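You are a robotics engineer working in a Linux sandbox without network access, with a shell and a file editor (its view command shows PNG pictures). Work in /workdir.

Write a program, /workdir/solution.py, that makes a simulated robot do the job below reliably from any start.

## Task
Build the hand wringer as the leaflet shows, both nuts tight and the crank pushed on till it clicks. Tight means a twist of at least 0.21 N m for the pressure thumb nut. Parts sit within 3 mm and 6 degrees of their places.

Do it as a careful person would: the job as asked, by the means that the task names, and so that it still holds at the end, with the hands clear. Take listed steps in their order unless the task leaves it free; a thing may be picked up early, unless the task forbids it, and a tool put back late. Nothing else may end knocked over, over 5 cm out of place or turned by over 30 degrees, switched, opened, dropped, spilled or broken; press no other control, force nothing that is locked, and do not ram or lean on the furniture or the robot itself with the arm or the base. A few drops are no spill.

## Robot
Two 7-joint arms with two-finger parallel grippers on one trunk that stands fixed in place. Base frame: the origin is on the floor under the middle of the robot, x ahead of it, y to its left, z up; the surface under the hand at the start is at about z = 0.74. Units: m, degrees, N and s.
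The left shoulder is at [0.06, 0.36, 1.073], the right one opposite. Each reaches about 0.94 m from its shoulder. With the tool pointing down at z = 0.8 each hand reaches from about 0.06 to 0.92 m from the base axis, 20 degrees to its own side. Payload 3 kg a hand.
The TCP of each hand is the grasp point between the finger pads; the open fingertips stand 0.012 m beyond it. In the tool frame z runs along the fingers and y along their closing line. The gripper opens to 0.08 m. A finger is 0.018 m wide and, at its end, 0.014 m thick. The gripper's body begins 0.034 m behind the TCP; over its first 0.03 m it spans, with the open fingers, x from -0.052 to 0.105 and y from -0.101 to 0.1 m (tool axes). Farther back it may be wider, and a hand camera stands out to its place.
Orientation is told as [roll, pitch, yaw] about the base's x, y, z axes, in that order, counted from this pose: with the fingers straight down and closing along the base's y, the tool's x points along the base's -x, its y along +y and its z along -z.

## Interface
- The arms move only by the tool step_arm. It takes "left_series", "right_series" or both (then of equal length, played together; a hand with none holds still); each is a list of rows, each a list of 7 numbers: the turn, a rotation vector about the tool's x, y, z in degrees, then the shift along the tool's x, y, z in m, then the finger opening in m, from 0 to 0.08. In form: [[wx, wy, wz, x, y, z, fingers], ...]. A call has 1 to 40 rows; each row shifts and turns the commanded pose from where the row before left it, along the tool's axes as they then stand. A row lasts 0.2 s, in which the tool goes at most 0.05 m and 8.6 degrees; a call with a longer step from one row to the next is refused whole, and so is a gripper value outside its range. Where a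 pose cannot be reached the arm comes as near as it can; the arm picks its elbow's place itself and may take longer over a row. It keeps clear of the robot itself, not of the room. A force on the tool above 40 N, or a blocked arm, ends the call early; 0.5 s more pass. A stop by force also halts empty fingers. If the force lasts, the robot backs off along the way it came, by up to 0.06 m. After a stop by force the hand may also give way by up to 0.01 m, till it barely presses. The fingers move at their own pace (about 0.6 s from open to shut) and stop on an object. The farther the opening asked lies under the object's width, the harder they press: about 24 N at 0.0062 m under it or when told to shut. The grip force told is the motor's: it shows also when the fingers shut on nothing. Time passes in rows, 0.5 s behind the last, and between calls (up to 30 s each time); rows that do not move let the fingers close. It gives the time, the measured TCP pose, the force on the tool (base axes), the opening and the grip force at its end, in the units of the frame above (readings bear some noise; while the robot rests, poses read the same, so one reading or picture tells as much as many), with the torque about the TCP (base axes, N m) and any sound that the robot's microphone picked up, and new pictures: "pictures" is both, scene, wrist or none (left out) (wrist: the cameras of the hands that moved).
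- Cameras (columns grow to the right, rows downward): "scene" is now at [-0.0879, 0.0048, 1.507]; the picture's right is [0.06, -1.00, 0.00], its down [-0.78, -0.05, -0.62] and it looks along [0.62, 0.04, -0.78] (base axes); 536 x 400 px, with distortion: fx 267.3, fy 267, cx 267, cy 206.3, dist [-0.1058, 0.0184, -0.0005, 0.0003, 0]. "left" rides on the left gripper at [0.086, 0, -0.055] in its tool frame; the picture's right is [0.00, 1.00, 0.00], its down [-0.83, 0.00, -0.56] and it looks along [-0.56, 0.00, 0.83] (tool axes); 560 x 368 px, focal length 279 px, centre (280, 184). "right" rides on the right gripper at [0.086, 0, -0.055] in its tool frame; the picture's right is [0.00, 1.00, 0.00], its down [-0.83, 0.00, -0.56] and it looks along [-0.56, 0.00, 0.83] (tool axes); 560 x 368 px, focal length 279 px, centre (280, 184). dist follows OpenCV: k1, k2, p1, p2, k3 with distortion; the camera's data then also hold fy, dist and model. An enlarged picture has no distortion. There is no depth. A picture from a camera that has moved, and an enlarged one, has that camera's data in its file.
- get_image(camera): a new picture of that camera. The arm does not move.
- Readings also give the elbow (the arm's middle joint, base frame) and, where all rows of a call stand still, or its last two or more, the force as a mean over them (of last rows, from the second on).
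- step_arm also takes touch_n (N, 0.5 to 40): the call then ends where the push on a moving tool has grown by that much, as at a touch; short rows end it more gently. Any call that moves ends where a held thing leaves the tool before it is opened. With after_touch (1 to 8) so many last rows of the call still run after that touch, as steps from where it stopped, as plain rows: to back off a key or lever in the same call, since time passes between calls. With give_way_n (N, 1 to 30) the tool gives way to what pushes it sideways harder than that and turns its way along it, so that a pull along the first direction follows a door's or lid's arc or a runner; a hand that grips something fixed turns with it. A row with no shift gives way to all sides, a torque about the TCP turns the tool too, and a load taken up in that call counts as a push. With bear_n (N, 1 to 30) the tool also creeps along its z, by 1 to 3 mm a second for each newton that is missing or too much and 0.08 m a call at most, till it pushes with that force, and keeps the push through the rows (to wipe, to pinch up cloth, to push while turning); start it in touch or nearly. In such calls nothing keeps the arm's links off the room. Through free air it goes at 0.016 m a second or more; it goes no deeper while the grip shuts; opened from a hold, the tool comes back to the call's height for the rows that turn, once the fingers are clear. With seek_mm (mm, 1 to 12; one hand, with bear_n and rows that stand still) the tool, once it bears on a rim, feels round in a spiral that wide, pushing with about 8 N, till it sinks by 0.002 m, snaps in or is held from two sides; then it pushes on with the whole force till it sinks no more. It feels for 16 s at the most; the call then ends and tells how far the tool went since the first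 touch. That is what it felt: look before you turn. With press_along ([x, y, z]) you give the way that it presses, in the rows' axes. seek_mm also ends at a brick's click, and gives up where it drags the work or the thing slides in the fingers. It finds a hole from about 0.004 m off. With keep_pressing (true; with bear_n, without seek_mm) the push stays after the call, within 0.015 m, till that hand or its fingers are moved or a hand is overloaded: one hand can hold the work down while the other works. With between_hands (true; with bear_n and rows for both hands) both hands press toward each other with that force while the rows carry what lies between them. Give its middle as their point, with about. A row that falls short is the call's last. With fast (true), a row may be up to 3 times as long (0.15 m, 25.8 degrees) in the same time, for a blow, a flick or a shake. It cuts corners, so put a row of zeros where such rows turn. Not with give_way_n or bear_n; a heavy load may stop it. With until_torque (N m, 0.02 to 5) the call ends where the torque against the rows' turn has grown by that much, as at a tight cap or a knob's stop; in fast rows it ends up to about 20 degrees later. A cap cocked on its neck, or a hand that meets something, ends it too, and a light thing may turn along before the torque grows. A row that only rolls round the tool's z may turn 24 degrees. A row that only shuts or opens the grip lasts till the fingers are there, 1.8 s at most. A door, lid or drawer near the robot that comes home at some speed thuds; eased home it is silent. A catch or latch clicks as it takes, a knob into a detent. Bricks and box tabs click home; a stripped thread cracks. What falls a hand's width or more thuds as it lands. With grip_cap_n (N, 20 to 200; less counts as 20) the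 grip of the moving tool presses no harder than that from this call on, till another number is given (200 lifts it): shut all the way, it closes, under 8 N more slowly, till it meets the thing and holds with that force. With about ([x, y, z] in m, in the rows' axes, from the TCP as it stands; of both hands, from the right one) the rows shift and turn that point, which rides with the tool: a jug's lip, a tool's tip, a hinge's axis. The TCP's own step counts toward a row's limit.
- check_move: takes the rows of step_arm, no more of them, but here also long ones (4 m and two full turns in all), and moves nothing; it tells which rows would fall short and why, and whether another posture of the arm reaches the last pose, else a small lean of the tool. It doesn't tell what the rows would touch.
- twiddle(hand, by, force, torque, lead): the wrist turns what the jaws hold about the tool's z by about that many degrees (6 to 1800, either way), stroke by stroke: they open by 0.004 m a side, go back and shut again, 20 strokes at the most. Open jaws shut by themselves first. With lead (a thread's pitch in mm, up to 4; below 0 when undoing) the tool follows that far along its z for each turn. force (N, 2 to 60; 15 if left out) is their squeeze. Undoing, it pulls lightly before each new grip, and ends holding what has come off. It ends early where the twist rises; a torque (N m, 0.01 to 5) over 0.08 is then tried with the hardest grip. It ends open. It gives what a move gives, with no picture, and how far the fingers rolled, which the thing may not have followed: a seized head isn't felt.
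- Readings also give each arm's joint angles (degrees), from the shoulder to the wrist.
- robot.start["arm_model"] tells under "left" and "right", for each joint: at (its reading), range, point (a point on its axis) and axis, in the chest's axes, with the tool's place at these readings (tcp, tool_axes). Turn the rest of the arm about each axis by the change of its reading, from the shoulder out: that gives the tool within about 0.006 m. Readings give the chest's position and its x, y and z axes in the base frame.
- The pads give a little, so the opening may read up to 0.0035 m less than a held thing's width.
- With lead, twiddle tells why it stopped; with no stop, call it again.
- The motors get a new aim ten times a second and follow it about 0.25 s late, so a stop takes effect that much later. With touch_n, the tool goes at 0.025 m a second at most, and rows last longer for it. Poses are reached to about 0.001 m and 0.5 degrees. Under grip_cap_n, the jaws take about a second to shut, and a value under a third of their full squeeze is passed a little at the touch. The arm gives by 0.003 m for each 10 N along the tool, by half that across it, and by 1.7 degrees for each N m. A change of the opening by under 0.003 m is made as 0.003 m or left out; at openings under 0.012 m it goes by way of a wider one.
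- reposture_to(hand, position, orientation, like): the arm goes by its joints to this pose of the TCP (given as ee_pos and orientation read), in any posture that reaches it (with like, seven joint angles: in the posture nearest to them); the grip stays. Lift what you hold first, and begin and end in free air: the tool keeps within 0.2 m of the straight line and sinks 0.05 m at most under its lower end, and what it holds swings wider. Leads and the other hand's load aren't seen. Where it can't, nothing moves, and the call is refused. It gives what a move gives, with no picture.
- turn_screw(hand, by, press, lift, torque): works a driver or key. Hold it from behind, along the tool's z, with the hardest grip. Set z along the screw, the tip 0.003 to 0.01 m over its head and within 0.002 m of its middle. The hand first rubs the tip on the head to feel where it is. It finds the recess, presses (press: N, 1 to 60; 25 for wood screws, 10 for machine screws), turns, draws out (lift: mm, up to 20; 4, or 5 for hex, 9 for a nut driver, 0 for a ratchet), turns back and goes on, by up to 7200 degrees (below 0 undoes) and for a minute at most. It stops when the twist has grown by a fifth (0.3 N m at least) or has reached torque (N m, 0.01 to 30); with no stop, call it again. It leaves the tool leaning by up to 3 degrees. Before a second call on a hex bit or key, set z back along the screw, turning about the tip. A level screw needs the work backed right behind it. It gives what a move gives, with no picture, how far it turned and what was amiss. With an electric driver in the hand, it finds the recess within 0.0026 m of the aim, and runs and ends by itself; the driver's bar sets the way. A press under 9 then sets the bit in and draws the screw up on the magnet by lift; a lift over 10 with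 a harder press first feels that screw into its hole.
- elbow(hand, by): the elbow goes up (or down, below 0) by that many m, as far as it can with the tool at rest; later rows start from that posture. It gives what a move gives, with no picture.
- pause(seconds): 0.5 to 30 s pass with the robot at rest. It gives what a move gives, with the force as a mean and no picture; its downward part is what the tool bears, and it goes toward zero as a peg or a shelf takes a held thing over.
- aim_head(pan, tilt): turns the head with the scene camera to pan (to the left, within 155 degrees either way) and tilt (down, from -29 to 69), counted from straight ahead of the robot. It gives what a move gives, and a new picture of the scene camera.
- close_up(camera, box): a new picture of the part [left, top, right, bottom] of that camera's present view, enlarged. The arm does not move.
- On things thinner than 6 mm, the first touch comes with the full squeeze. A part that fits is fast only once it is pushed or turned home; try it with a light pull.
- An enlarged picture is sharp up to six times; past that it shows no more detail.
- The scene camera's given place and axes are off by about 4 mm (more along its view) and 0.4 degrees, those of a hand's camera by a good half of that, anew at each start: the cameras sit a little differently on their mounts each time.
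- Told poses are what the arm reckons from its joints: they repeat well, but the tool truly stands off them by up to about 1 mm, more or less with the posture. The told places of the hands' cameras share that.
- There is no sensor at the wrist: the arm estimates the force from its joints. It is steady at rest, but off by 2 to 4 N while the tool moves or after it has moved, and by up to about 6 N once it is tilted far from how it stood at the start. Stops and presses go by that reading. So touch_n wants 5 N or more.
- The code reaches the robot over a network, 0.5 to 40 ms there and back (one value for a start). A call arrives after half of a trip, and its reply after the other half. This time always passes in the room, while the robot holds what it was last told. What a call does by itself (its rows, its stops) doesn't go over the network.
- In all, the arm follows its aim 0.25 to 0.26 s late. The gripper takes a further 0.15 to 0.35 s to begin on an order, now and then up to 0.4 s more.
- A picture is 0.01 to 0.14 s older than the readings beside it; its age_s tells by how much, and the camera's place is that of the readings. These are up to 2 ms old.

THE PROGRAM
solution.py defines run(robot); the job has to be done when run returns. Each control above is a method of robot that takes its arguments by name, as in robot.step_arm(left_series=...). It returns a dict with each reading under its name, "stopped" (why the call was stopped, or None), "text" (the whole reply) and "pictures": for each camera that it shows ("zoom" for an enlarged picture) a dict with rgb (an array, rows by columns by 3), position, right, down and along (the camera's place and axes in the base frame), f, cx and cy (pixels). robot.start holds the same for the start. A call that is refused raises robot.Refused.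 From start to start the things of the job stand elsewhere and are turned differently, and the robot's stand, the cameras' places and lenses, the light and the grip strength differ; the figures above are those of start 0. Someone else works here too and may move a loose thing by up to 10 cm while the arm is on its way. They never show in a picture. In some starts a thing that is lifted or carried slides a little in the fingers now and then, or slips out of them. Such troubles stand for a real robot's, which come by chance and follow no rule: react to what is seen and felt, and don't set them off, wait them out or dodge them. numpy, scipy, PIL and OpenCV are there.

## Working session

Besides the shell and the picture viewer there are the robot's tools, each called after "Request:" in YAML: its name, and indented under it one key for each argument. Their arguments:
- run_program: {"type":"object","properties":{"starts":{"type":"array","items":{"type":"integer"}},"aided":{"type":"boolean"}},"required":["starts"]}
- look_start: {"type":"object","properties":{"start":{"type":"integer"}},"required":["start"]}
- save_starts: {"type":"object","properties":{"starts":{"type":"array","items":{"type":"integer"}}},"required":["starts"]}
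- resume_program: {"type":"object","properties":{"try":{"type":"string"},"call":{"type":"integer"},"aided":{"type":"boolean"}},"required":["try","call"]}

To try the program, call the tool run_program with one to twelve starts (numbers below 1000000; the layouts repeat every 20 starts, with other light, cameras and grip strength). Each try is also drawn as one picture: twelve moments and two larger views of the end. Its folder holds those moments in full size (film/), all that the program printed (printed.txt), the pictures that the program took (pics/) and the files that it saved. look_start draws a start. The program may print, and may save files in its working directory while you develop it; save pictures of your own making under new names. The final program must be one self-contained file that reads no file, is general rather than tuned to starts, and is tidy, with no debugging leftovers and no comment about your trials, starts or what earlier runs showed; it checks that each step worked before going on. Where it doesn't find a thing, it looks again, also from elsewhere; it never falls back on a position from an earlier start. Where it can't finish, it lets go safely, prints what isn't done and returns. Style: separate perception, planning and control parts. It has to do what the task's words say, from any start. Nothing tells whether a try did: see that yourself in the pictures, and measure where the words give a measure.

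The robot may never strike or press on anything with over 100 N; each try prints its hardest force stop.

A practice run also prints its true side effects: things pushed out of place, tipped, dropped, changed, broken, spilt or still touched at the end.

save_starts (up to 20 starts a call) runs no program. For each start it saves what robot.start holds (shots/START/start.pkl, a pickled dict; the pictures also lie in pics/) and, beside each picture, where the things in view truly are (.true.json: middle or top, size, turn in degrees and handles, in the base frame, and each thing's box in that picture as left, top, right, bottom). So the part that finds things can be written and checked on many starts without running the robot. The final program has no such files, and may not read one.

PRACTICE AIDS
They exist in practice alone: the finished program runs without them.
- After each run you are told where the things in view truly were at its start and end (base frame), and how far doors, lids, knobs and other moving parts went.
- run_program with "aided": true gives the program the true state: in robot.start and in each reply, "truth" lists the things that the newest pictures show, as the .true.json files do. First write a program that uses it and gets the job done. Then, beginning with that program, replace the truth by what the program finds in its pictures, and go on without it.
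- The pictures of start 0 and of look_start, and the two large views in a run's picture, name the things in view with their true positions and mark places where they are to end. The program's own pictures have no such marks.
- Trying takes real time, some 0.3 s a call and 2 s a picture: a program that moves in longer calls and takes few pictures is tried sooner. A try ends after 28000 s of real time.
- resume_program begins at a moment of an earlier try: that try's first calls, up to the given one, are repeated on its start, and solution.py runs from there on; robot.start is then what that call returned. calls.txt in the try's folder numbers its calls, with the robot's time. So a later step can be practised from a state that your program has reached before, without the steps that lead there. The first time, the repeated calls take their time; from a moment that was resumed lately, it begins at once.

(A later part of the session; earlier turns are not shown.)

```bash
cd /workdir; cat src/70_job.py dev/dbg.py dev/lib.py dev/build.sh dev/ed.py
```

```text
# ---------------------------------------------------------------- the job

ATTEMPTS = 8
NUT_TORQUE = 0.3


class Builder:
    """Takes the leaflet's steps in their order and checks each."""

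    def __init__(self, robot):
        self.arms, self.scene, self.planner = Arms(robot), Scene(), Planner(robot.start["chest position"])
        self.mover = Mover(self.arms, self.planner.reach, self.scene)
        self.lookout = Lookout(self.mover, self.planner)
        self.steps = make_steps()
        self.seats = [seat for step in self.steps for seat in step]

    def build(self):
        self.lookout.get_bearings()
        self.scene.bed.pose = self.planner.crank_end(self.seats, self.scene)
        for step in self.steps:
            self.complete(step)

    def complete(self, step):
        trouble = None
        for _ in range(ATTEMPTS * len(step)):
            open_seats = [seat for seat in step if seat.part is None]
            if not open_seats:
                return
            try:
                self.advance(open_seats)
            except Trouble as error:
                trouble = error
                self.recover()
        if any(seat.part is None for seat in step):
            raise trouble or Trouble(f"the {step[0].shape.name} could not be brought to its place")

    def advance(self, seats):
        """Takes one part to one of the seats, or to where it can be gripped better."""
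        seat, thing, pick = self.planner.assign(seats, self.lookout.loose(seats[0].shape), self.scene)
        self.lookout.inspect(thing, pick)
        direct, pick, end = self.choose_way(seat, thing)
        self.pick_up(thing, pick)
        if not direct:
            self.lookout.measure_hold(self.mover.hold)
            self.mover.lay_down(end.pose, end.opening)
        elif seat.shape is CRANK:
            self.fit_crank(seat, end)
        elif seat.shape is NUT:
            self.fit_nut(seat, end)
        else:
            self.stack(seat, end)

    def choose_way(self, seat, thing):
        bed, obstacles = self.scene.bed.pose, obstacles_in(self.scene, thing)
        for direct, ways in ((True, self.planner.to_seat(thing.pose, seat, bed, obstacles)),
                             (False, self.planner.by_table(thing, seat, bed, self.scene.ground, obstacles))):
            for _, pick, end in itertools.islice(ways, 10):
                if self.mover.can_visit(pick.hand, [pick.tool, end.tool]):
                    return direct, pick, end
        raise Trouble(f"no grasp takes the {thing.shape.name} to its place")

    def pick_up(self, thing, pick):
        approach = inverse(thing.pose) @ pick.tool
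        self.arms.opening[pick.hand] = pick.opening
        self.mover.travel(pick.hand, backed_off(pick.tool, 0.06))
        self.lookout.confirm(pick.hand, thing)
        self.mover.take(replace(pick, tool=thing.pose @ approach), thing)
        self.mover.rise(pick.hand, 0.04)

    def insert(self, seat, end, depth):
        """Lines the held part up with its seat and feeds it in until depth (m) is left."""
        hold, hand = self.mover.hold, end.hand
        goal = inverse(self.scene.bed.pose) @ end.pose

        def tool_at(left):
            return self.scene.bed.pose @ shift(left * seat.way_out) @ goal @ hold.grasp

        def left_over():
            return apply(inverse(self.scene.bed.pose), hold.thing.pose[:3, 3]) @ seat.way_out - goal[:3, 3] @ seat.way_out

        self.lookout.measure_hold(hold)
        self.mover.travel(hand, tool_at(max(seat.lead + 0.025, (TALL_ROD + 45) * MM - goal[2, 3]) if seat.shape is not CRANK else seat.lead + 0.025))
        for _ in range(4):
            self.line_up(seat, hold)
            self.mover.glide(hand, tool_at(seat.lead + 0.02), pace=0.5)
            self.line_up(seat, hold)
            self.mover.glide(hand, tool_at(seat.lead + 0.012), tool_at(seat.lead + 5 * MM), pace=0.2)
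            target = depth(tool_at(0))
            if not self.mover.creep(hand, tool_at(max(target, seat.catch)), 2 * MM, 8) and target < seat.catch:
                self.mover.creep(hand, tool_at(target), 4 * MM if seat.catch - target > 0.012 else 2 * MM, 8)
                return
            if left_over() < seat.catch + MM:
                return
            self.mover.glide(hand, shift(self.scene.bed.pose[:3, :3] @ seat.way_out * (seat.lead + 0.025 - left_over())) @ self.arms.pose(hand), pace=0.4)
        raise Trouble(f"the {seat.shape.name} does not go into its place")

    def line_up(self, seat, hold):
        """Measures the held part and the bed in the same pictures."""
        target = apply(self.scene.bed.pose @ shift(seat.lead * seat.way_out) @ seat.pose, seat.shape.points)
        views = self.lookout.look(hold.hand, np.vstack([hold.thing.points(), target]), 0.008)
        self.lookout.measure_hold(hold, views)
        if not self.lookout.find_bed(views, others=hold.thing.solids()):
            raise Trouble("the bed does not show under the hand")

    def stack(self, seat, end):
        thing = self.mover.hold.thing
        self.insert(seat, end, lambda tool: max(
            0.5 * MM, self.planner.release_height(seat, replace(end, tool=tool), self.mover.obstacles())))
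        self.mover.let_go(end.opening)
        self.mover.rise(end.hand, 0.04)
        thing.pose, thing.fixed = seat.shape.nearest_twin(self.scene.bed.pose @ seat.pose, thing.pose), True
        offset = self.check(seat, thing, end.hand)
        if offset is None or np.linalg.norm(offset[:3]) > 4.5 * MM:
            thing.fixed = False
            raise Trouble(f"the {seat.shape.name} does not sit in its place")
        seat.part = thing

    def check(self, seat, thing, hand):
        _, close, wide = self.lookout.go_and_look(thing, [hand], 45, self.arms.pose(hand))
        thing.fixed = False
        self.lookout.find_bed([close, wide], others=thing.solids())
        thing.fixed = True
        return self.lookout.measure_seated(seat, thing, [close])

    def fit_nut(self, seat, end):
        thing, hand = self.mover.hold.thing, end.hand
        self.insert(seat, end, lambda tool: 6 * MM)
        self.mover.let_go(0.045)
        thing.fixed = True
        self.tighten(seat, thing, hand)
        seat.part = thing

    def tighten(self, seat, thing, hand):
        yaw = self.planner.reach[hand].wrist(self.arms.pose(hand))[0]
        for _ in range(4):
            tool = tool_pose([*(self.scene.bed.pose @ seat.pose)[:2, 3], thing.pose[2, 3] + 9 * MM], yaw)
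            self.mover.creep(hand, tool, 4 * MM)
            tight = self.arms.screw(hand, 1800, NUT_TORQUE)
            self.mover.rise(hand, 0.03)
            self.mover.glide(hand, raised(tool, 0.04))
            views = self.lookout.look(hand, thing.points(), 0.02)
            thing.fixed = False
            self.lookout.find_bed(views, others=thing.solids())
            thing.fixed = True
            offset = self.lookout.measure_seated(seat, thing, views[:1])
            if offset is None:
                self.scene.things.remove(thing)
                raise Trouble("the thumb nut is not on its rod")
            if tight:
                return
        raise Trouble("the thumb nut does not get tight")

    def fit_crank(self, seat, end):
        thing, hand = self.mover.hold.thing, end.hand
        self.insert(seat, end, lambda tool: 4 * MM)
        push = shift(-1.5 * MM * self.scene.bed.pose[:3, 0])
        for _ in range(12):
            self.mover.play({hand: [push @ self.arms.pose(hand)]})
            if self.arms.heard("snap", "click"):
                break
        else:
            raise Trouble("the crank did not click")
        self.mover.let_go(end.opening)
        self.mover.rise(hand, 0.06)
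        thing.fixed, seat.part = True, thing

    def recover(self):
        """Empties the hands and lifts them clear."""
        hold = self.mover.hold
        if hold:
            try:
                self.mover.play({hold.hand: [self.arms.pose(hold.hand)] * 3})
                self.mover.lay_down(hold.origin, min(hold.width + 0.012, WIDE_OPEN))
            except Trouble:
                if self.mover.hold:
                    self.mover.let_go(min(hold.width + 0.012, WIDE_OPEN))
                self.scene.things.remove(hold.thing)

    def withdraw(self):
        self.recover()
        for hand in HANDS:
            self.mover.park(hand)


def run(robot):
    builder = Builder(robot)
    try:
        builder.build()
    except (Trouble, robot.Refused) as trouble:
        print(f"Stopped: {trouble}. Not fitted:", ", ".join(seat.shape.name for seat in builder.seats if seat.part is None))
    try:
        builder.withdraw()
    except (Trouble, robot.Refused) as trouble:
        print(f"The hands could not be drawn clear: {trouble}.")

# ======== DEBUG
import pickle, time, traceback, sys
np.set_printoptions(precision=2, suppress=True, linewidth=200)
def mmdeg(d): return np.r_[d[:3]*1e3, np.degrees(d[3:])]
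_LOG = open('log.txt', 'w', buffering=1); _N = [0]; _B = [None]; _CALLS=[0]
def log(*a): print(f'[{_CALLS[0]} t{_B[0].arms.reading["time"]:.0f} c{time.process_time():.0f}]', *a, file=_LOG)
def _pack(v): return dict(png=cv2.imencode('.webp', np.clip(v.rgb, 0, 255).astype(np.uint8), [cv2.IMWRITE_WEBP_QUALITY, 95])[1], lens=(v.f, *(v.centre + .5)), camera=v.camera, blinds=[(s.pose, s.half) for s in v.blinds], tint=v.tint)
def _sol(ss): return [(s.pose, s.half, s.round) for s in ss]
def keep(name, views, **extra):
    _N[0] += 1
    pickle.dump(dict(views=[_pack(v) for v in views], **extra), open(f'k{_N[0]:03d}_{name}.pkl', 'wb'))
    return f'k{_N[0]:03d}'
def short(shape): return shape.name.split()[0][:3] + shape.name.split()[-1][:2]
_track = track
_LAST = [None]
def track(views, shape, pose, shifts_mm, turns_degrees, frame=np.eye(4), others=()):
    fit = _track(views, shape, pose, shifts_mm, turns_degrees, frame, others)
    who = sys._getframe(1).f_code.co_name
    if who not in ('measure_seated', 'recognise', '<listcomp>'):
        k = keep(who + '_' + short(shape), views, shape=shape.name, prior=pose, pose=fit.pose, spreads=(shifts_mm, turns_degrees), frame=frame, others=_sol(others))
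        log(' ', k, who, short(shape), f's={fit.support:.2f} n={fit.count}', mmdeg(difference(inverse(frame) @ fit.pose, inverse(frame) @ pose)))
    elif who == 'measure_seated' and (_LAST[0] is None or fit.support > _LAST[0].support): _LAST[0] = fit
    return fit
_recognise = recognise
def recognise(view, thing, ground, others):
    r = _recognise(view, thing, ground, others)
    k = keep('recognise_' + short(thing.shape), [view], shape=r.shape.name, prior=thing.pose, pose=r.pose, others=_sol(others), was=thing.shape.name)
    log(' ', k, 'recognise', short(thing.shape), '->', short(r.shape), f'q={r.quality:.2f}', r.pose[:3, 3] * 1e3, 'd', mmdeg(difference(r.pose, r.shape.nearest_twin(thing.pose, r.pose))), 'flat' if levelled(r.shape, r.pose) is not None else 'LEAN')
    return r
def wrap(cls, name, before=None, after=None):
    f = getattr(cls, name)
    def g(self, *a, **k):
        if before: before(self, *a, **k)
        try: r = f(self, *a, **k)
        except Trouble as e:
            if not getattr(e, 'told', 0): e.told = 1; log('TROUBLE in', name, ':', e)
            raise
        if after: after(self, r, *a, **k)
        return r
    setattr(cls, name, g)
def _ms(self, r, seat, thing, views, *a):
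    k = keep('seated_' + short(seat.shape), views, shape=seat.shape.name, prior=self.scene.bed.pose @ seat.pose, pose=thing.pose, others=_sol(self.scene.cover(thing)), bed=self.scene.bed.pose)
    log(' ', k, 'SEATED', short(seat.shape), f's={_LAST[0].support:.2f}', None if r is None else mmdeg(r)); _LAST[0] = None
wrap(Lookout, 'measure_seated', after=_ms)
wrap(Lookout, 'calibrate', after=lambda s, r, h: log('mount', h, mmdeg(difference(s.arms.mount[h], np.eye(4))), 'bed', s.scene.bed.pose[:3, 3] * 1e3, round(heading(s.scene.bed.pose[:3, 0]), 2)))
def _upd(s, r, views):
    k = keep('survey', views, things=[(t.shape.name, t.pose, t.quality, t.fixed, t.checked) for t in s.things])
    log(k, 'stock', ' '.join(f'{short(t.shape)}:{t.quality:.2f}' for t in s.things if not t.fixed), 'missing', [short(x) for x in s.missing(s.things)])
wrap(Scene, 'update', after=_upd)
def _way(s, r, seat, thing):
    d, p, e = r; R = s.planner.reach[p.hand]
    log('WAY', short(seat.shape), 'end', np.sign(seat.pose[0, 3]), 'direct' if d else 'RELAY', p.hand, 'pick', p.tool[:3, 3], f'yaw {R.wrist(p.tool)[0]:.0f} lean {lean_of(p.tool):.0f} open {p.opening:.3f} w {p.grasp.width:.3f} cost {p.cost:.1f}', 'end', e.tool[:3, 3], f'yaw {R.wrist(e.tool)[0]:.0f} lean {lean_of(e.tool):.0f} open {e.opening:.3f} cost {e.cost:.1f}')
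wrap(Builder, 'choose_way', after=_way)
wrap(Builder, 'advance'); wrap(Builder, 'recover', before=lambda s: log('recover', s.mover.hold and short(s.mover.hold.thing.shape)))
wrap(Mover, 'lay_down'); wrap(Lookout, 'get_bearings')
def _creep(s, r, hand, goal, *a, **k): log('  creep', 'TOUCH' if r else 'free', mmdeg(difference(s.arms.pose(hand), goal)), 'F', np.array(s.arms.reading[hand + '_wrist_force']), 'w', s.arms.width(hand))
wrap(Mover, 'creep', after=_creep)
def _fol(s, r, paths, **k):
    if r and 'touch_n' not in k: log('  STOP', r)
    for line in s.reading['text'].splitlines():
        if 'heard' in line or 'short' in line: log('  TEXT', line[:200])
wrap(Arms, 'follow', after=_fol)
wrap(Arms, 'can_follow', after=lambda s, r, h, p: r or log('  cannot follow', h, p[-1][:3, 3]))
wrap(Arms, 'screw', after=lambda s, r, h, *a: log('  screw', r, s.reading['stopped'], s.reading.get('fingers rolled'), s.pose(h)[:3, 3] * 1e3, [l for l in s.reading['text'].splitlines() if 'heard' in l]))
class _Count:
    def __init__(self, robot): self._r = robot; self.start = robot.start; self.Refused = robot.Refused
    def __getattr__(self, n):
        f = getattr(self._r, n)
        def g(**k):
            _CALLS[0] += 1
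            return f(**k)
        return g
_init = Builder.__init__
def _newinit(self, robot): _init(self, robot); _B[0] = self
Builder.__init__ = _newinit
def _state(b):
    return dict(things=[(t.shape.name, t.pose, t.quality, t.checked, t.fixed) for t in b.scene.things], mount=b.arms.mount, tint=b.arms.tint, opening=dict(b.arms.opening),
                ground=(b.scene.ground.table, b.scene.ground.bare.astype(np.float16), _sol(b.scene.ground.boards)), parts=[s.part and b.scene.things.index(s.part) for s in b.seats])
def _save(b, *a): pickle.dump(_state(b), open(f'state{_CALLS[0]:04d}.pkl', 'wb'))
wrap(Builder, 'advance', before=_save)
UPTO = 99
_steps = make_steps
def make_steps(): return _steps()[:UPTO]
_run = run
def run(robot):
    try: _run(_Count(robot))
    except Exception: log(traceback.format_exc()); print(traceback.format_exc()[-600:])
    log('END'); print('cpu', round(time.process_time()), 'troubles', sum('TROUBLE' in l for l in open('log.txt')))
import glob,pickle,sys,os,time
_src=''.join(open(f).read() for f in sorted(glob.glob('/workdir/src/*.py')))
open('/tmp/_sol.py','w').write(_src)
exec(compile(_src,'/tmp/_sol.py','exec'))
np.set_printoptions(precision=2,suppress=True,linewidth=170)
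R0_=np.diag([-1.,1,-1])
_al=unit(np.array([-0.562,0,0.827])); _M=shift([0.086,0,-0.055]); _M[:3,:3]=np.c_[Y,np.cross(_al,Y),_al]
def oldview(f,opening=0.08,mount=np.eye(4),tint=None):
    p=pickle.load(open(f,'rb')) if isinstance(f,str) else f
    cam=shift(p['position']); cam[:3,:3]=Rotation.from_matrix(np.c_[p['right'],p['down'],p['along']]).as_matrix()
    tool=cam@inverse(_M)
    rgb=p['rgb'].astype(np.float32)
    v=View(rgb,(p['f'],p['cx'],p['cy']),cam@mount,[s.placed(tool) for s in fingers(opening)],wood_tint(rgb) if tint is None else tint)
    v.tool=tool; v.truth=p.get('truth'); v.nominal=cam; v.raw=p
    return v
def overlay(view,items,zoom=2,crop=True,others=(),rot=True,pad=25,maxw=800):
    allp=[view.project(visible_outline(view,s,p,others)[0]) for s,p in items]
    a=np.vstack(allp) if allp else np.zeros((0,2))
    lo,hi=np.array([0,0]),view.extent
    if crop and len(a): lo=np.clip(a.min(0)-pad,0,None).astype(int); hi=np.minimum(a.max(0)+pad,view.extent).astype(int)
    zoom=min(zoom,maxw/max(hi-lo))
    im=cv2.resize((255*(view.rgb[lo[1]:hi[1],lo[0]:hi[0],::-1]/255)**0.75).clip(0,255).astype(np.uint8),None,fx=zoom,fy=zoom,interpolation=cv2.INTER_CUBIC)
    for u in (a-lo+0.5)*zoom-0.5: cv2.circle(im,tuple(np.round(u*16).astype(int)),14,(255,255,0),-1,cv2.LINE_AA,4)
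    return np.ascontiguousarray(im[::-1,::-1]) if rot else im
def sheet(ims,out,width=1600):
    rows=[[]]
    for i in ims:
        if sum(j.shape[1] for j in rows[-1])+i.shape[1]>width and rows[-1]: rows.append([])
        rows[-1].append(i)
    W=max(sum(j.shape[1] for j in r) for r in rows)
    S=np.zeros((sum(max(j.shape[0] for j in r) for r in rows),W,3),np.uint8);y=0
    for r in rows:
        x=0
        for j in r: S[y:y+j.shape[0],x:x+j.shape[1]]=j;x+=j.shape[1]
        y+=max(j.shape[0] for j in r)
    cv2.imwrite(out,S)
def mmdeg(d): return np.r_[d[:3]*1e3,np.degrees(d[3:])]
NAMES={'wringer bed':BED,'lower bearing block':LOWER,'middle bearing block':MIDDLE,'top bearing block':UPPER,'rubber buffer':BUFFER,'drip tray':TRAY,'cream drive roller':DRIVE_ROLLER,'red top roller':TOP_ROLLER,'top bar':BAR,'pressure thumb nut':NUT,'crank':CRANK}
WANT={BED:1,LOWER:2,MIDDLE:2,UPPER:2,BUFFER:2,TRAY:1,DRIVE_ROLLER:1,TOP_ROLLER:1,BAR:1,NUT:2,CRANK:1}
def truth_of(s):
    import json
    out=[]
    for f in glob.glob(f'/workdir/shots/{s%20}/pics/*.true.json'):
        d=json.load(open(f))
        for t in (d if isinstance(d,list) else d.get('things',d)):
            if t['name'] in NAMES and not any(o['name']==t['name'] and o['centre']==t['centre'] for o in out): out.append(t)
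    return out
def centre_of(t):
    p=apply(t.pose,t.shape.points); 
    if t.shape is BED: return t.pose[:3,3]+[0,0,.075]
    return apply(t.pose,(t.shape.points.min(0)+t.shape.points.max(0))/2)
def loadview(f):
    p=pickle.load(open(f,'rb'))
    v=View(cv2.imdecode(p['png'],1),p['lens'],p['camera'],[Solid(*b) for b in p['blinds']],p['tint']); v.raw=p
    return v
#!/bin/bash
# build.sh [extra dev files...] -> solution.py
cd /workdir; cat src/*.py "$@" > solution.py; python -m py_compile solution.py && wc -l solution.py
def sub(p,a,b,cnt=1):
    p=F(p); s=open(p).read(); assert a in s,(p,a); open(p,'w').write(s.replace(a,b,cnt))
def between(p,a,b,new):
    p=F(p); s=open(p).read(); i=s.index(a); j=s.index(b,i) if b else len(s); open(p,'w').write(s[:i]+new+s[j:])
def F(p):
    import glob
    return glob.glob(f'/workdir/src/{p:02d}_*')[0] if isinstance(p,int) else p
```

```bash
cd /workdir; cat src/20_vision.py
```

```text
# ---------------------------------------------------------------- perception: pictures and model fits

def colour_features(rgb):
    logs = np.log(cv2.GaussianBlur(rgb, (0, 0), 0.8) + 4)
    return np.dstack([logs[..., 0] - logs[..., 1], logs[..., 1] - logs[..., 2], logs.mean(2)])


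def likeness(features, colour):
    mean, spread = np.float32(colour[0]), np.float32(colour[1])
    return np.exp(-0.5 * np.sum(((features - mean[:features.shape[2]]) / spread[:features.shape[2]]) ** 2, 2))


def gradient_products(rgb):
    logs = np.log(cv2.GaussianBlur(rgb, (0, 0), 1.0) + 25)
    gx, gy = (cv2.Sobel(logs, cv2.CV_32F, *order) / 8 for order in ((1, 0), (0, 1)))
    return np.sum(gx * gx, 2), np.sum(gx * gy, 2), np.sum(gy * gy, 2)


def wood_tint(rgb):
    """The hue of the table's wood in a picture that shows much of it."""
    features = colour_features(rgb)[::4, ::4]
    red, yellow, light = features.transpose(2, 0, 1)
    woody = (red > 0.06) & (red < 0.35) & (yellow > 0.14) & (yellow < 0.5) & (light > 4.5)
    return np.median(features[woody], 0)[:2] if woody.any() else np.float32([0.16, 0.27])


class View:
    """A picture with its camera's pose; blinds are the solids of the hand in front of it."""

    def __init__(self, rgb, lens, camera, blinds, tint):
        self.rgb, self.camera, self.blinds, self.tint = rgb.astype(np.float32), camera, blinds, tint
        self.f, self.centre = lens[0], np.array(lens[1:]) - 0.5
        self.eye = camera[:3, 3]
        self.extent = np.array(rgb.shape[1::-1])
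        self.cache = {}

    def remounted(self, correction):
        return View(self.rgb, (self.f, *(self.centre + 0.5)), self.camera @ correction, self.blinds, self.tint)

    def cached(self, key, make):
        if key not in self.cache:
            self.cache[key] = make()
        return self.cache[key]

    def to_camera(self, points):
        return (points - self.eye) @ self.camera[:3, :3]

    def project(self, points):
        local = self.to_camera(points)
        return self.f * local[..., :2] / np.maximum(local[..., 2:], 1e-3) + self.centre

    def shows(self, pixels, border=2):
        return np.all((pixels >= border) & (pixels < self.extent - 1 - border), -1)

    def pixels_per_metre(self, point):
        return self.f / max(0.03, self.to_camera(point)[2])

    def normals(self, points, tangents):
        along = unit(self.project(points + 1e-4 * tangents) - self.project(points))
        return np.c_[-along[:, 1], along[:, 0]]

    def silhouette(self, solids, grown=0):
        """A mask of the pixels that the solids cover."""
        mask = np.zeros(self.rgb.shape[:2], np.uint8)
        for solid in solids:
            points = solid.surface(solid.half.max())
            points = points[self.to_camera(points)[:, 2] > 0.01]
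            if len(points) > 2:
                cv2.fillConvexPoly(mask, cv2.convexHull(np.round(self.project(points)).astype(np.int32)), 1)
        return cv2.dilate(mask, np.ones((2 * grown + 1,) * 2, np.uint8)) > 0

    @property
    def clear(self):
        """Where the fingers do not cover the picture."""
        return self.cached("clear", lambda: ~self.silhouette(self.blinds, 3))

    @property
    def features(self):
        """Colours relative to the wood, with the uneven light taken out."""
        def make():
            features = colour_features(self.rgb) - np.float32([*self.tint, 0])
            small = features[::8, ::8]
            wood, blue = (likeness(small[..., :2], colour) * self.clear[::8, ::8] for colour in (WOOD, BLUE))
            light, weight = wood * small[..., 2] + blue * (small[..., 2] - BLUE[0][2]), wood + blue
            overall = (light.sum() + 5.0) / (weight.sum() + 1)
            light, weight = (cv2.GaussianBlur(a.astype(np.float32), (0, 0), 6) for a in (light, weight))
            features[..., 2] -= cv2.resize((light + 0.02 * overall) / (weight + 0.02), tuple(self.extent))
            return features
        return self.cached("features", make)

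    def colour_map(self, colour):
        """How likely each pixel has this colour rather than that of the table or a board."""
        def make():
            ground = self.cached("ground", lambda: [likeness(self.features, c) for c in (WOOD, BLUE)])
            own = likeness(self.features, colour)
            others = sum(g for g, c in zip(ground, (WOOD, BLUE)) if c is not colour)
            return (own / (own + others + 0.04) * self.clear).astype(np.float32)
        return self.cached(colour, make)

    @property
    def detail(self):
        """How much the surroundings of each pixel have edges that run more than one way (0 to 1)."""
        def make():
            xx, xy, yy = (cv2.GaussianBlur(a * self.clear, (0, 0), 10) for a in gradient_products(self.rgb))
            weaker = np.maximum(xx + yy - np.hypot(xx - yy, 2 * xy), 0) / 2
            return weaker / (weaker + 0.025 ** 2)
        return self.cached("detail", make)

    def edge_maps(self, corner, far_corner, pooling):
        """Edge strength in eight directions over a part of the picture, pooled and blurred."""
        xx, xy, yy = gradient_products(self.rgb[corner[1]:far_corner[1], corner[0]:far_corner[0]])
        power = np.hypot(xx - yy, 2 * xy)
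        strength, direction = power / (power + 0.035 ** 2), np.arctan2(2 * xy, xx - yy) * np.float32(4 / np.pi)
        maps = []
        for index in range(8):
            layer = strength * np.clip(1.6 - np.abs((direction - index + 4) % 8 - 4), 0, 1)
            layer = cv2.dilate(layer, np.ones((pooling | 1,) * 2, np.uint8))[pooling // 2::pooling, pooling // 2::pooling]
            maps.append(cv2.GaussianBlur(layer, (0, 0), 0.7))
        return np.array(maps)

    def find_edges(self, pixels, normals, reach):
        """Offset along each normal to the likeliest edge within reach, and its strength (0 to 1)."""
        step = max(0.5, reach / 12)
        offsets = step * np.arange(-int(reach / step) - 3, int(reach / step) + 4)
        blur = max(0.7, round(step))
        smooth = self.cached(("smooth", blur), lambda: cv2.GaussianBlur(self.rgb, (0, 0), blur))
        lines = pixels[:, None] + offsets[:, None] * normals[:, None]
        sideways = np.c_[normals[:, 1], -normals[:, 0]][:, None]
        profile = sum(cv2.remap(smooth, (lines + k * sideways).astype(np.float32), None, cv2.INTER_LINEAR,
                                borderMode=cv2.BORDER_REPLICATE) for k in (-1.2, 0, 1.2)) / 3
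        slope = np.linalg.norm(profile[:, 4:] - profile[:, :-4], axis=2) / (4 * step)
        before, peak, after = slope[:, :-2], slope[:, 1:-1], slope[:, 2:]
        contrast = peak * max(1.0, step) / (profile[:, 3:-3].mean(2) + 25)
        strength = contrast ** 2 / (contrast ** 2 + 0.04 ** 2) * ((peak >= before) & (peak > after))
        best = np.argmax(strength * contrast ** 0.25 * np.exp(-0.5 * (offsets[3:-3] / (0.7 * reach)) ** 2), 1)
        chosen = np.arange(len(best)), best
        fraction = 0.5 * (before - after)[chosen] / np.minimum((before - 2 * peak + after)[chosen], -1e-6)
        return offsets[3:-3][best] + step * np.clip(fraction, -0.5, 0.5), strength[chosen]


def visible_outline(view, shape, pose, others=()):
    points, tangents = shape.outline(pose, view.eye)
    seen = view.shows(view.project(points), 4)
    for solid in (*view.blinds, *others):
        seen &= ~solid.hides(points, view.eye, 0.4 * MM)
    return points[seen], tangents[seen]


def colour_probes(view, shape, pose, margin):
    """Points that show within the coloured solid's silhouette, and others just round it."""
    points = apply(pose, shape.hull)
    rim = points[cv2.convexHull(view.project(points).astype(np.float32), returnPoints=False).ravel()]
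    rim = polyline(np.vstack([rim, rim[:1]]) / MM, shape.size / MM / 10)
    middle, sight = rim[:, :3].mean(0), unit(rim[:, :3] - view.eye)
    outward = unit(np.cross(rim[:, 3:], sight))
    outward *= np.sign(np.sum(outward * (rim[:, :3] - middle), 1))[:, None]
    inside = np.vstack([middle + share * (rim[:, :3] - middle) for share in (0.45, 0.8)])
    return inside, rim[:, :3] + margin * outward


def scan(view, shape, poses, shifts, tolerance, colour_weight=1.0, others=()):
    """For each pose the shift that matches the picture best: a list of (score, pose), best first."""
    scale = view.pixels_per_metre(poses[0][:3, 3])
    pooling = max(1, round(tolerance * scale / 1.5))
    corners = np.vstack([apply(pose, thinned(shape.points, 60)) for pose in poses])
    reach = np.linalg.norm(shifts, axis=1).max() * scale * 1.3 + 6 * pooling + 10
    corner = np.clip(view.project(corners).min(0) - reach, 0, view.extent - 1).astype(int)
    far_corner = np.clip(view.project(corners).max(0) + reach, 0, view.extent).astype(int)
    if np.any(far_corner - corner < 4 * pooling):
        return []
    edges = view.edge_maps(corner, far_corner, pooling)
    pooled = np.s_[corner[1] + pooling // 2:far_corner[1]:pooling, corner[0] + pooling // 2:far_corner[0]:pooling]
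    clear = np.pad(view.clear[pooled], 1).astype(np.float32)
    colour = np.pad(view.colour_map(shape.colour)[pooled], 1) if colour_weight else clear
    edges = np.pad(edges, ((0, 0), (1, 1), (1, 1))) * clear
    offsets = (shifts @ view.camera[:3, :3]).astype(np.float32)[:, None]
    origin = ((view.centre - corner - pooling // 2) / pooling + 1.5).astype(np.float32)

    def mean_at(layers, points, first=0):
        local = view.to_camera(points).astype(np.float32) + offsets
        zoom = np.float32(view.f / pooling) / np.maximum(local[..., 2], 0.01)
        column = np.clip((local[..., 0] * zoom + origin[0]).astype(np.int32), 0, clear.shape[1] - 1)
        row = np.clip((local[..., 1] * zoom + origin[1]).astype(np.int32), 0, clear.shape[0] - 1)
        index = row * clear.shape[1] + column
        return layers.take(index + first * clear.size).sum(1) / (clear.take(index).sum(1) + 0.1 * len(points))

    results = []
    for pose in poses:
        points, tangents = shape.outline(pose, view.eye)
        seen = np.ones(len(points), bool)
        for solid in others:
            seen &= ~solid.hides(points, view.eye)
        points, tangents = thinned(points[seen], 160), thinned(tangents[seen], 160)
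        if len(points) < 10:
            continue
        normals = view.normals(points, tangents)
        score = mean_at(edges, points, np.round(np.arctan2(normals[:, 1], normals[:, 0]) * 8 / np.pi).astype(int) % 8)
        if colour_weight:
            inside, outside = colour_probes(view, shape, pose, 0.8 * tolerance + 1.5 * MM)
            score = score + colour_weight * (mean_at(colour, inside) - 0.7 * mean_at(colour, outside))
        results.append((float(score.max()), shift(shifts[score.argmax()]) @ pose))
    return sorted(results, key=lambda result: -result[0])


def stiffness(shifts_mm, turns_degrees, frame=np.eye(4)):
    """Weights that hold a fit to its prior, from the spreads along and about the frame's axes."""
    spreads = np.r_[np.broadcast_to(shifts_mm, 3) * MM, np.radians(np.broadcast_to(turns_degrees, 3))]
    axes = np.kron(np.eye(2), frame[:3, :3])
    return axes @ np.diag(spreads ** -2.0) @ axes.T


@dataclass(eq=False)
class Fit:
    """A fitted pose; support is the share of its edges found, weights its inverse covariance."""
    pose: np.ndarray
    support: float = 0.0
    count: int = 0
    weights: np.ndarray = None


def refine(views, shape, pose, hold, reach, prior=None, others=()):
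    """Draws the model's edges onto those in the pictures, starting within reach (m) of them."""
    prior = pose if prior is None else prior
    for share in (1.0, 0.7, 0.45, 0.25, 0.1, 0.0):
        slopes, misses, trusts, scales = [], [], [], []
        for view in views:
            points, tangents = visible_outline(view, shape, pose, others)
            if len(points) < 5:
                continue
            scale = view.pixels_per_metre(pose[:3, 3])
            pixels_reach = max(share * reach * scale, 2.5, 0.6 * MM * scale)
            normals, local = view.normals(points, tangents), view.to_camera(points)
            miss, strength = view.find_edges(view.project(points), normals, pixels_reach)
            across = np.c_[normals, -np.sum(normals * local[:, :2], 1) / local[:, 2]] * view.f / local[:, 2:]
            across = across @ view.camera[:3, :3].T
            slopes.append(np.c_[across, np.cross(points - pose[:3, 3], across)])
            misses.append(miss)
            trusts.append(strength)
            scales.append(np.full(len(miss), pixels_reach / 3))
        if not slopes:
            return Fit(pose)
        slopes, misses, trusts, scales = map(np.concatenate, (slopes, misses, trusts, scales))
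        step, off = np.zeros(6), difference(pose, prior)
        for widening in (3, 1.5, 1, 1):
            weight = trusts / (1 + ((misses - slopes @ step) / (widening * scales)) ** 2) ** 2 / (1.5 * scales) ** 2
            weights = slopes.T @ (slopes * weight[:, None])
            step = np.linalg.solve(weights + hold, slopes.T @ (weight * misses) - hold @ off)
        pose = nudged(pose, step)
    found = trusts * np.exp(-0.5 * ((misses - slopes @ step) / (1.5 * scales)) ** 2)
    return Fit(pose, float(found.mean()), len(found), weights)


def track(views, shape, pose, shifts_mm, turns_degrees, frame=np.eye(4), others=()):
    """Fits the shape near the pose, searching twice as far as the spreads along and about the frame's axes."""
    windows = 2 * MM * np.broadcast_to(shifts_mm, 3)
    tolerance = max(MM, windows.max() / 8)
    shifts = grid(*[steps(-w, w, tolerance) if w > 2.5 * MM else [0] for w in windows]) @ frame[:3, :3].T
    loosest = np.argmax(turns_degrees)
    swing, step = 2 * turns_degrees[loosest], np.degrees(3 * tolerance / shape.size)
    poses = [turned(pose, frame[:3, loosest], a) for a in (steps(-swing, swing, step) if swing > step else [0])]
    starts = [pose] + [start for _, start in scan(views[0], shape, poses, shifts, tolerance, 0, others)[:2]]
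    hold = stiffness(shifts_mm, turns_degrees, frame)
    fits = [refine(views, shape, start, hold, 1.5 * tolerance, pose, others) for start in starts]
    return max(fits, key=lambda fit: fit.support + 0.03 * (fit is fits[0]))


def hand_eye(views, bed):
    """The correction to a camera's told pose that makes its pictures of the bed agree, and the bed's pose."""
    fits = [track([view], BED, bed, (6, 6, 4), (0.4, 0.4, 1.5)) for view in views]
    pairs = [(view, refine([view], BED, fit.pose, stiffness(6, 2), 2 * MM)) for view, fit in zip(views, fits)]
    pairs = [(view, fit) for view, fit in pairs if fit.support > 0.55]
    arm_error = np.linalg.inv(stiffness(0.5, 0.08))
    roots = [np.linalg.cholesky(np.linalg.inv(np.linalg.inv(fit.weights + np.eye(6)) + arm_error)).T for _, fit in pairs]
    spreads = np.r_[np.array([3, 3, 4]) * MM, np.radians([0.3, 0.3, 0.3]), np.array([10, 10, 0.5]) * MM, np.radians(3)]

    def unpack(scaled):
        values = scaled * spreads
        return nudged(np.eye(4), values[:6]), nudged(bed, np.r_[values[6:9], 0, 0, values[9]])

    def misfit(scaled):
        correction, pose = unpack(scaled)
        return np.concatenate([root @ difference(view.camera @ correction @ inverse(view.camera) @ fit.pose, pose)
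                               for (view, fit), root in zip(pairs, roots)] + [scaled])

    return unpack(least_squares(misfit, np.zeros(10), loss="soft_l1", f_scale=2).x) if len(pairs) > 1 else None
```

```bash
cd /workdir; cat src/30_finding.py
```

```text
# ---------------------------------------------------------------- perception: finding things

SURE, PLAUSIBLE = 0.95, 0.6
CELL = 3 * MM
CHART_X, CHART_Y = np.arange(0.15, 1.1, CELL), np.arange(-0.75, 0.75, CELL)
CHART = grid(CHART_X, CHART_Y)


def disc(radius):
    return cv2.getStructuringElement(cv2.MORPH_ELLIPSE, (2 * radius + 1,) * 2)


def chart(view, layer, level):
    """A layer of the picture as seen from above, on a level plane."""
    pixels = view.project(np.c_[CHART, np.full(len(CHART), level)]).reshape(len(CHART_X), len(CHART_Y), 2)
    return cv2.remap(layer, np.clip(pixels, -10, 1e4).astype(np.float32), None, cv2.INTER_LINEAR)


class Ground:
    """The table's bare wood and the boards that lie on it."""

    def __init__(self, views):
        top = TABLE_Z + BOARD_THICKNESS
        wood, blue = (sum(chart(view, view.colour_map(colour), level) for view in views) for colour, level in
                      ((WOOD, TABLE_Z), (BLUE, top)))
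        wood, blue = (cv2.morphologyEx(np.uint8(mask), cv2.MORPH_OPEN, disc(1))
                      for mask in ((wood > 0.6) & (blue < 0.6), (blue > 0.6) & (wood < 0.7)))
        _, patches, sizes, _ = cv2.connectedComponentsWithStats(cv2.dilate(wood | blue, disc(2)))
        self.table = cv2.morphologyEx(np.uint8(patches == 1 + sizes[1:, -1].argmax()), cv2.MORPH_CLOSE, disc(20))
        self.bare = CELL * self.table * np.maximum(*(cv2.distanceTransform(m, cv2.DIST_L2, 3) for m in (wood, blue)))
        self.boards = []
        outlines = cv2.findContours(cv2.morphologyEx(blue, cv2.MORPH_CLOSE, disc(4)), cv2.RETR_EXTERNAL,
                                    cv2.CHAIN_APPROX_SIMPLE)[0]
        for outline in outlines:
            if cv2.contourArea(outline) * CELL ** 2 > 0.015:
                centre, size, yaw = cv2.minAreaRect(np.float32((outline[:, 0, ::-1] * CELL + CHART[0]) / MM))
                pose = at_mm(*centre) @ shift(Z * (top - BOARD_THICKNESS / 2)) @ turn(Z, yaw)
                self.boards.append(Solid(pose, np.r_[np.array(size) * MM + CELL, BOARD_THICKNESS] / 2))

    def levels(self, points, grown=0.0):
        flat = np.c_[points[:, :2], np.full(len(points), TABLE_Z + BOARD_THICKNESS / 2)]
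        return TABLE_Z + BOARD_THICKNESS * np.any([board.gap(flat) < grown for board in self.boards], 0)

    def level(self, position):
        return float(np.max(self.levels(np.array([position]))))

    def put_down(self, shape, pose, eye):
        """The pose slid along the line of sight until it touches the ground, and laid flat if it nearly is."""
        points, sight = apply(pose, shape.points), pose[:3, 3] - eye
        least, most = (np.min(points[:, 2] - self.levels(points, doubt)) - shape.stand for doubt in (4 * MM, -4 * MM))
        pose = shift(-np.clip(0, least, most) * sight / sight[2]) @ pose
        flat = levelled(shape, pose)
        return pose if flat is None else flat

    def room(self, points):
        """How far round each point the table or a board is bare and level."""
        cells = np.clip(np.round((points[:, :2] - CHART[0]) / CELL), 0, np.array(self.bare.shape) - 1)
        return self.bare[tuple(cells.astype(int).T)]


def colour_spots(view, shape, ground, known):
    """The places on the table that show the shape's colour and are not explained by known things."""
    middle = apply(shape.resting(np.eye(4), 0, 0, 0, TABLE_Z + BOARD_THICKNESS / 2), shape.solids[0].pose[:3, 3])
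    layer = view.colour_map(shape.colour) * ~view.silhouette(solids_of(known), 1)
    if shape.size < 0.1:
        layer = layer * (0.1 + view.detail)
    cells = np.max(shape.solids[0].half) / CELL
    amount = cv2.GaussianBlur(chart(view, layer, middle[2]) * ground.table, (0, 0), 0.4 * cells)
    peaks = (amount == cv2.dilate(amount, np.ones((int(1.2 * cells) | 1,) * 2, np.uint8))) & (amount > 0.03)
    return sorted(zip(amount[peaks], CHART[peaks.ravel()] - middle[:2]), key=lambda spot: -spot[0])


def colour_agreement(view, shape, pose):
    """How much of the silhouette has the shape's colour, less what is neither table nor board round about it."""
    def share(colour, points):
        pixels = view.project(points)
        column, row = np.round(pixels[view.shows(pixels)]).astype(int).T
        return view.colour_map(colour)[row, column].sum() / (view.clear[row, column].sum() + 1)

    inside, outside = colour_probes(view, shape, pose, 3 * MM)
    bare = min(1.0, (share(WOOD, outside) + share(BLUE, outside)) / 0.7)
    return share(shape.colour, inside) - 0.3 * share(shape.colour, outside) - 0.6 * (1 - bare)


def share_in_view(view, shape, pose, others=()):
    points = apply(pose, thinned(shape.points, 80))
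    seen = view.shows(view.project(points))
    for solid in others:
        seen &= ~solid.hides(points, view.eye)
    column, row = np.round(view.project(points[seen])).astype(int).T
    return view.clear[row, column].sum() / len(points)


def rated(view, shape, fit):
    """The fit as a thing, with a quality that counts edges, colour and the usual way of lying."""
    return Thing(shape, fit.pose, fit.support + 0.3 * colour_agreement(view, shape, fit.pose) + 0.03 * shape.upright(fit.pose))


def cross_checked(views, thing, ground, others):
    """The thing fitted to all the pictures that show it, with its mean quality in them."""
    shape = thing.shape
    showing = [view for view in views if share_in_view(view, shape, thing.pose, others) > 0.7]
    if not showing:
        return replace(thing, quality=0.7 * thing.quality)
    leans = 1 if shape.size > 0.1 else 5
    pose = refine(showing, shape, thing.pose, stiffness((8, 8, 2), (leans, leans, 10)), 5 * MM).pose
    each = [max(rated(view, shape, refine([view], shape, start, stiffness(2, 1), 4 * MM)).quality
                for start in (pose, thing.pose)) for view in showing]
    return Thing(shape, ground.put_down(shape, pose, showing[0].eye), float(np.mean(each)))


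def match_at(view, shape, spot, window, level, leaning=False, others=()):
    """The best match of the shape lying within a window round the spot, or None."""
    tolerance = max(2.5 * MM, shape.size / 45)
    poses = [shape.resting(rest, yaw, *spot[:2], level) for rest, yaw in shape.attitudes]
    if leaning:
        poses += [turned(pose, axis, lean) for pose in poses for lean in (-15, 15)
                  for axis in pose[:3, :3].T if abs(axis[2]) < 0.5]
    shifts = grid(steps(-window, window, tolerance), steps(-window, window, tolerance), [0])
    hold = stiffness((8, 8, 5), (10, 10, 10)) if leaning else stiffness((8, 8, 1.5), (0.5, 0.5, 10))
    ranked = scan(view, shape, poses, shifts, tolerance, others=others)[:10 if leaning else 4]
    fits = [refine([view], shape, pose, hold, 1.3 * tolerance, others=others) for _, pose in ranked]
    return max((rated(view, shape, fit) for fit in fits), key=lambda thing: thing.quality, default=None)


def match_on(ground, view, shape, spot, window, others=()):
    """As match_at; a small thing at a board's rim may also lie on the other level, or lean."""
    levels = {ground.level(spot[:2] + offset) for offset in grid((-0.025, 0.025), (-0.025, 0.025))}
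    thing = match_at(view, shape, spot, window, ground.level(spot), others=others)
    if thing and 0.5 < thing.quality < SURE + 0.1 and len(levels) > 1 and shape.size < 0.1:
        leaning = match_at(view, shape, thing.pose[:3, 3], 0.012, np.mean(list(levels)), True, others)
        return leaning if leaning and leaning.quality > thing.quality + 0.03 else thing
    return thing


def sightings(views, shape, count, ground, known):
    """Likely places of count things of the shape, each fitted to all the pictures that show it."""
    spots = sorted(((rank - amount, view, spot) for view in views
                    for rank, (amount, spot) in enumerate(colour_spots(view, shape, ground, known)[:count + 3])),
                   key=lambda entry: entry[0])
    found = []
    for _, view, spot in spots:
        sure = pick_out([thing for thing in found if thing.quality > SURE], {shape: count}, known)
        if len(sure) == count:
            break
        if any(np.linalg.norm(thing.pose[:2, 3] - spot) < 0.4 * shape.size for thing in sure):
            continue
        thing = match_on(ground, view, shape, spot, 0.012 + 0.17 * shape.size)
        if thing and thing.quality > PLAUSIBLE:
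            found.append(cross_checked(views, thing, ground, solids_of(known)))
    return found


def take_stock(views, wanted, ground, known):
    """Candidates for the wanted things; those that are sure narrow the search for the next."""
    found = []
    for shape, count in wanted.items():
        sure = pick_out([t for t in found if t.quality > SURE + (0.1 if t.shape in BLOCKS else -0.1)], wanted, known)
        found += sightings(views, shape, count, ground, [*known, *sure])
    return found


def overlap(thing, other):
    """Whether two things claim the same room."""
    return any(np.mean(solid.gap(apply(a.pose, a.shape.points)) < MM) > 0.15
               for a, b in ((thing, other), (other, thing)) for solid in b.solids())


def pick_out(candidates, wanted, known):
    """Of the candidates the best that keep clear of each other and of the known things, as many as wanted."""
    chosen = []
    for thing in sorted(candidates, key=lambda thing: -thing.quality):
        if (sum(t.shape is thing.shape for t in chosen) < wanted[thing.shape]
                and not any(overlap(thing, other) for other in (*known, *chosen))):
            chosen.append(thing)
    return chosen


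def find_leaflet(views):
    """The leaflet stands behind the work and faces the robot."""
    found = []
    for view in views:
        poses = [shift([0.85, 0, TABLE_Z]) @ turn(Z, yaw) for yaw in range(-40, 41, 4)]
        shifts = grid(steps(-0.3, 0.3, 0.012), steps(-0.4, 0.4, 0.012), [0])
        for _, pose in scan(view, LEAFLET, poses, shifts, 0.012)[:2]:
            found.append(rated(view, LEAFLET, refine(views, LEAFLET, pose, stiffness((20, 20, 1), (0.5, 0.5, 5)), 0.015)))
    return max(found, key=lambda thing: thing.quality, default=None)


def levelled(shape, pose):
    """The pose laid flat on the table or a board if it nearly is, else None."""
    upward = max((side * axis for axis in pose[:3, :3].T for side in (-1, 1)), key=lambda axis: axis[2])
    lean = np.degrees(np.arccos(min(1.0, upward[2])))
    flat = turned(pose, unit(np.cross(upward, Z)), lean)
    bottom = apply(flat, shape.points)[:, 2].min() - shape.stand
    drop = min((bottom - level for level in (TABLE_Z, TABLE_Z + BOARD_THICKNESS)), key=abs)
    return shift(-Z * drop) @ flat if abs(drop) < 3.5 * MM and lean < min(4, 0.25 / shape.size) else None


def settled(view, thing, ground, others):
    """The thing fitted closely, resting on the ground unless the picture clearly shows otherwise."""
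    shape = thing.shape
    leaning = stiffness(6, (0.1 if shape in ROLLERS else 8, 8, 8), thing.pose)
    free = refine([view], shape, thing.pose, leaning, 2.5 * MM, others=others)
    start = ground.put_down(shape, free.pose, view.eye)
    hold = leaning + stiffness((6, 6, 1.5), 90) if levelled(shape, start) is None else stiffness((6, 6, 0.5), (0.2, 0.2, 8))
    resting = refine([view], shape, start, hold, 2 * MM, others=others)
    if resting.support > free.support - 0.06:
        return rated(view, shape, resting)
    return rated(view, shape, replace(free, support=free.support - 0.06))


def recognise(view, thing, ground, others):
    """What a close picture shows where the thing is thought to be; blocks may have been mistaken for each other."""
    fit = track([view], thing.shape, thing.pose, (5, 5, 1), (1, 1, 4), others=others)
    found = [settled(view, replace(thing, pose=fit.pose), ground, others)]
    for shape in BLOCKS if thing.shape in BLOCKS else [thing.shape]:
        if shape is thing.shape or max(t.quality for t in found) < SURE + 0.15:
            match = match_on(ground, view, shape, thing.pose[:3, 3], 0.018, others)
            found += [settled(view, match, ground, others)] if match else []
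    return max(found, key=lambda candidate: candidate.quality)


class Scene:
    """What is known of the table and the things on it."""

    def __init__(self):
        self.things, self.mistakes, self.ground, self.bed = [], [], None, None

    def loose(self, shape):
        return [thing for thing in self.things if thing.shape is shape and not thing.fixed]

    def besides(self, *things):
        return [thing for thing in self.things if thing not in things]

    def cover(self, thing, *ignored):
        """The solids of the other things that stand near enough to hide it."""
        return solids_of(other for other in self.besides(thing, *ignored) if other.shape is not LEAFLET
                         and distance(other.pose, thing.pose) < 0.15 + (other.shape.size + thing.shape.size) / 2)

    def assembly(self):
        return [thing for thing in self.things if thing.fixed and thing.shape is not LEAFLET]

    def move_bed(self, pose):
        change = pose @ inverse(self.bed.pose)
        for thing in self.assembly():
            thing.pose = change @ thing.pose

    def find_workplace(self, views):
        """Finds the ground, the leaflet and the bed; returns whether the bed was seen."""
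        self.ground, leaflet = Ground(views), find_leaflet(views)
        self.things = [replace(leaflet, fixed=True)] if leaflet and leaflet.quality > 0.4 else []
        beds = [bed for bed in sightings(views, BED, 1, self.ground, self.things) if bed.quality > PLAUSIBLE]
        if beds:
            self.bed = replace(max(beds, key=lambda bed: bed.quality), fixed=True)
            self.things.append(self.bed)
        return bool(beds)

    def missing(self, things):
        counts = {shape: count - sum(thing.shape is shape for thing in things) for shape, count in KIT.items()}
        return {shape: count for shape, count in counts.items() if count > 0}

    def update(self, views):
        """Looks afresh for all that has not been seen from close by."""
        known = [thing for thing in self.things if thing.fixed or thing.checked]
        wanted = self.missing(known)
        found = take_stock(views, wanted, self.ground, known)
        found += [replace(thing, quality=0.85 * thing.quality) for thing in self.besides(*known) if thing.shape in wanted]
        for thing in found:
            thing.quality -= 0.2 * sum(m.shape is thing.shape and distance(m.pose, thing.pose) < 0.02 for m in self.mistakes)
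        self.things = known + pick_out([thing for thing in found if thing.quality > PLAUSIBLE], wanted, known)
```

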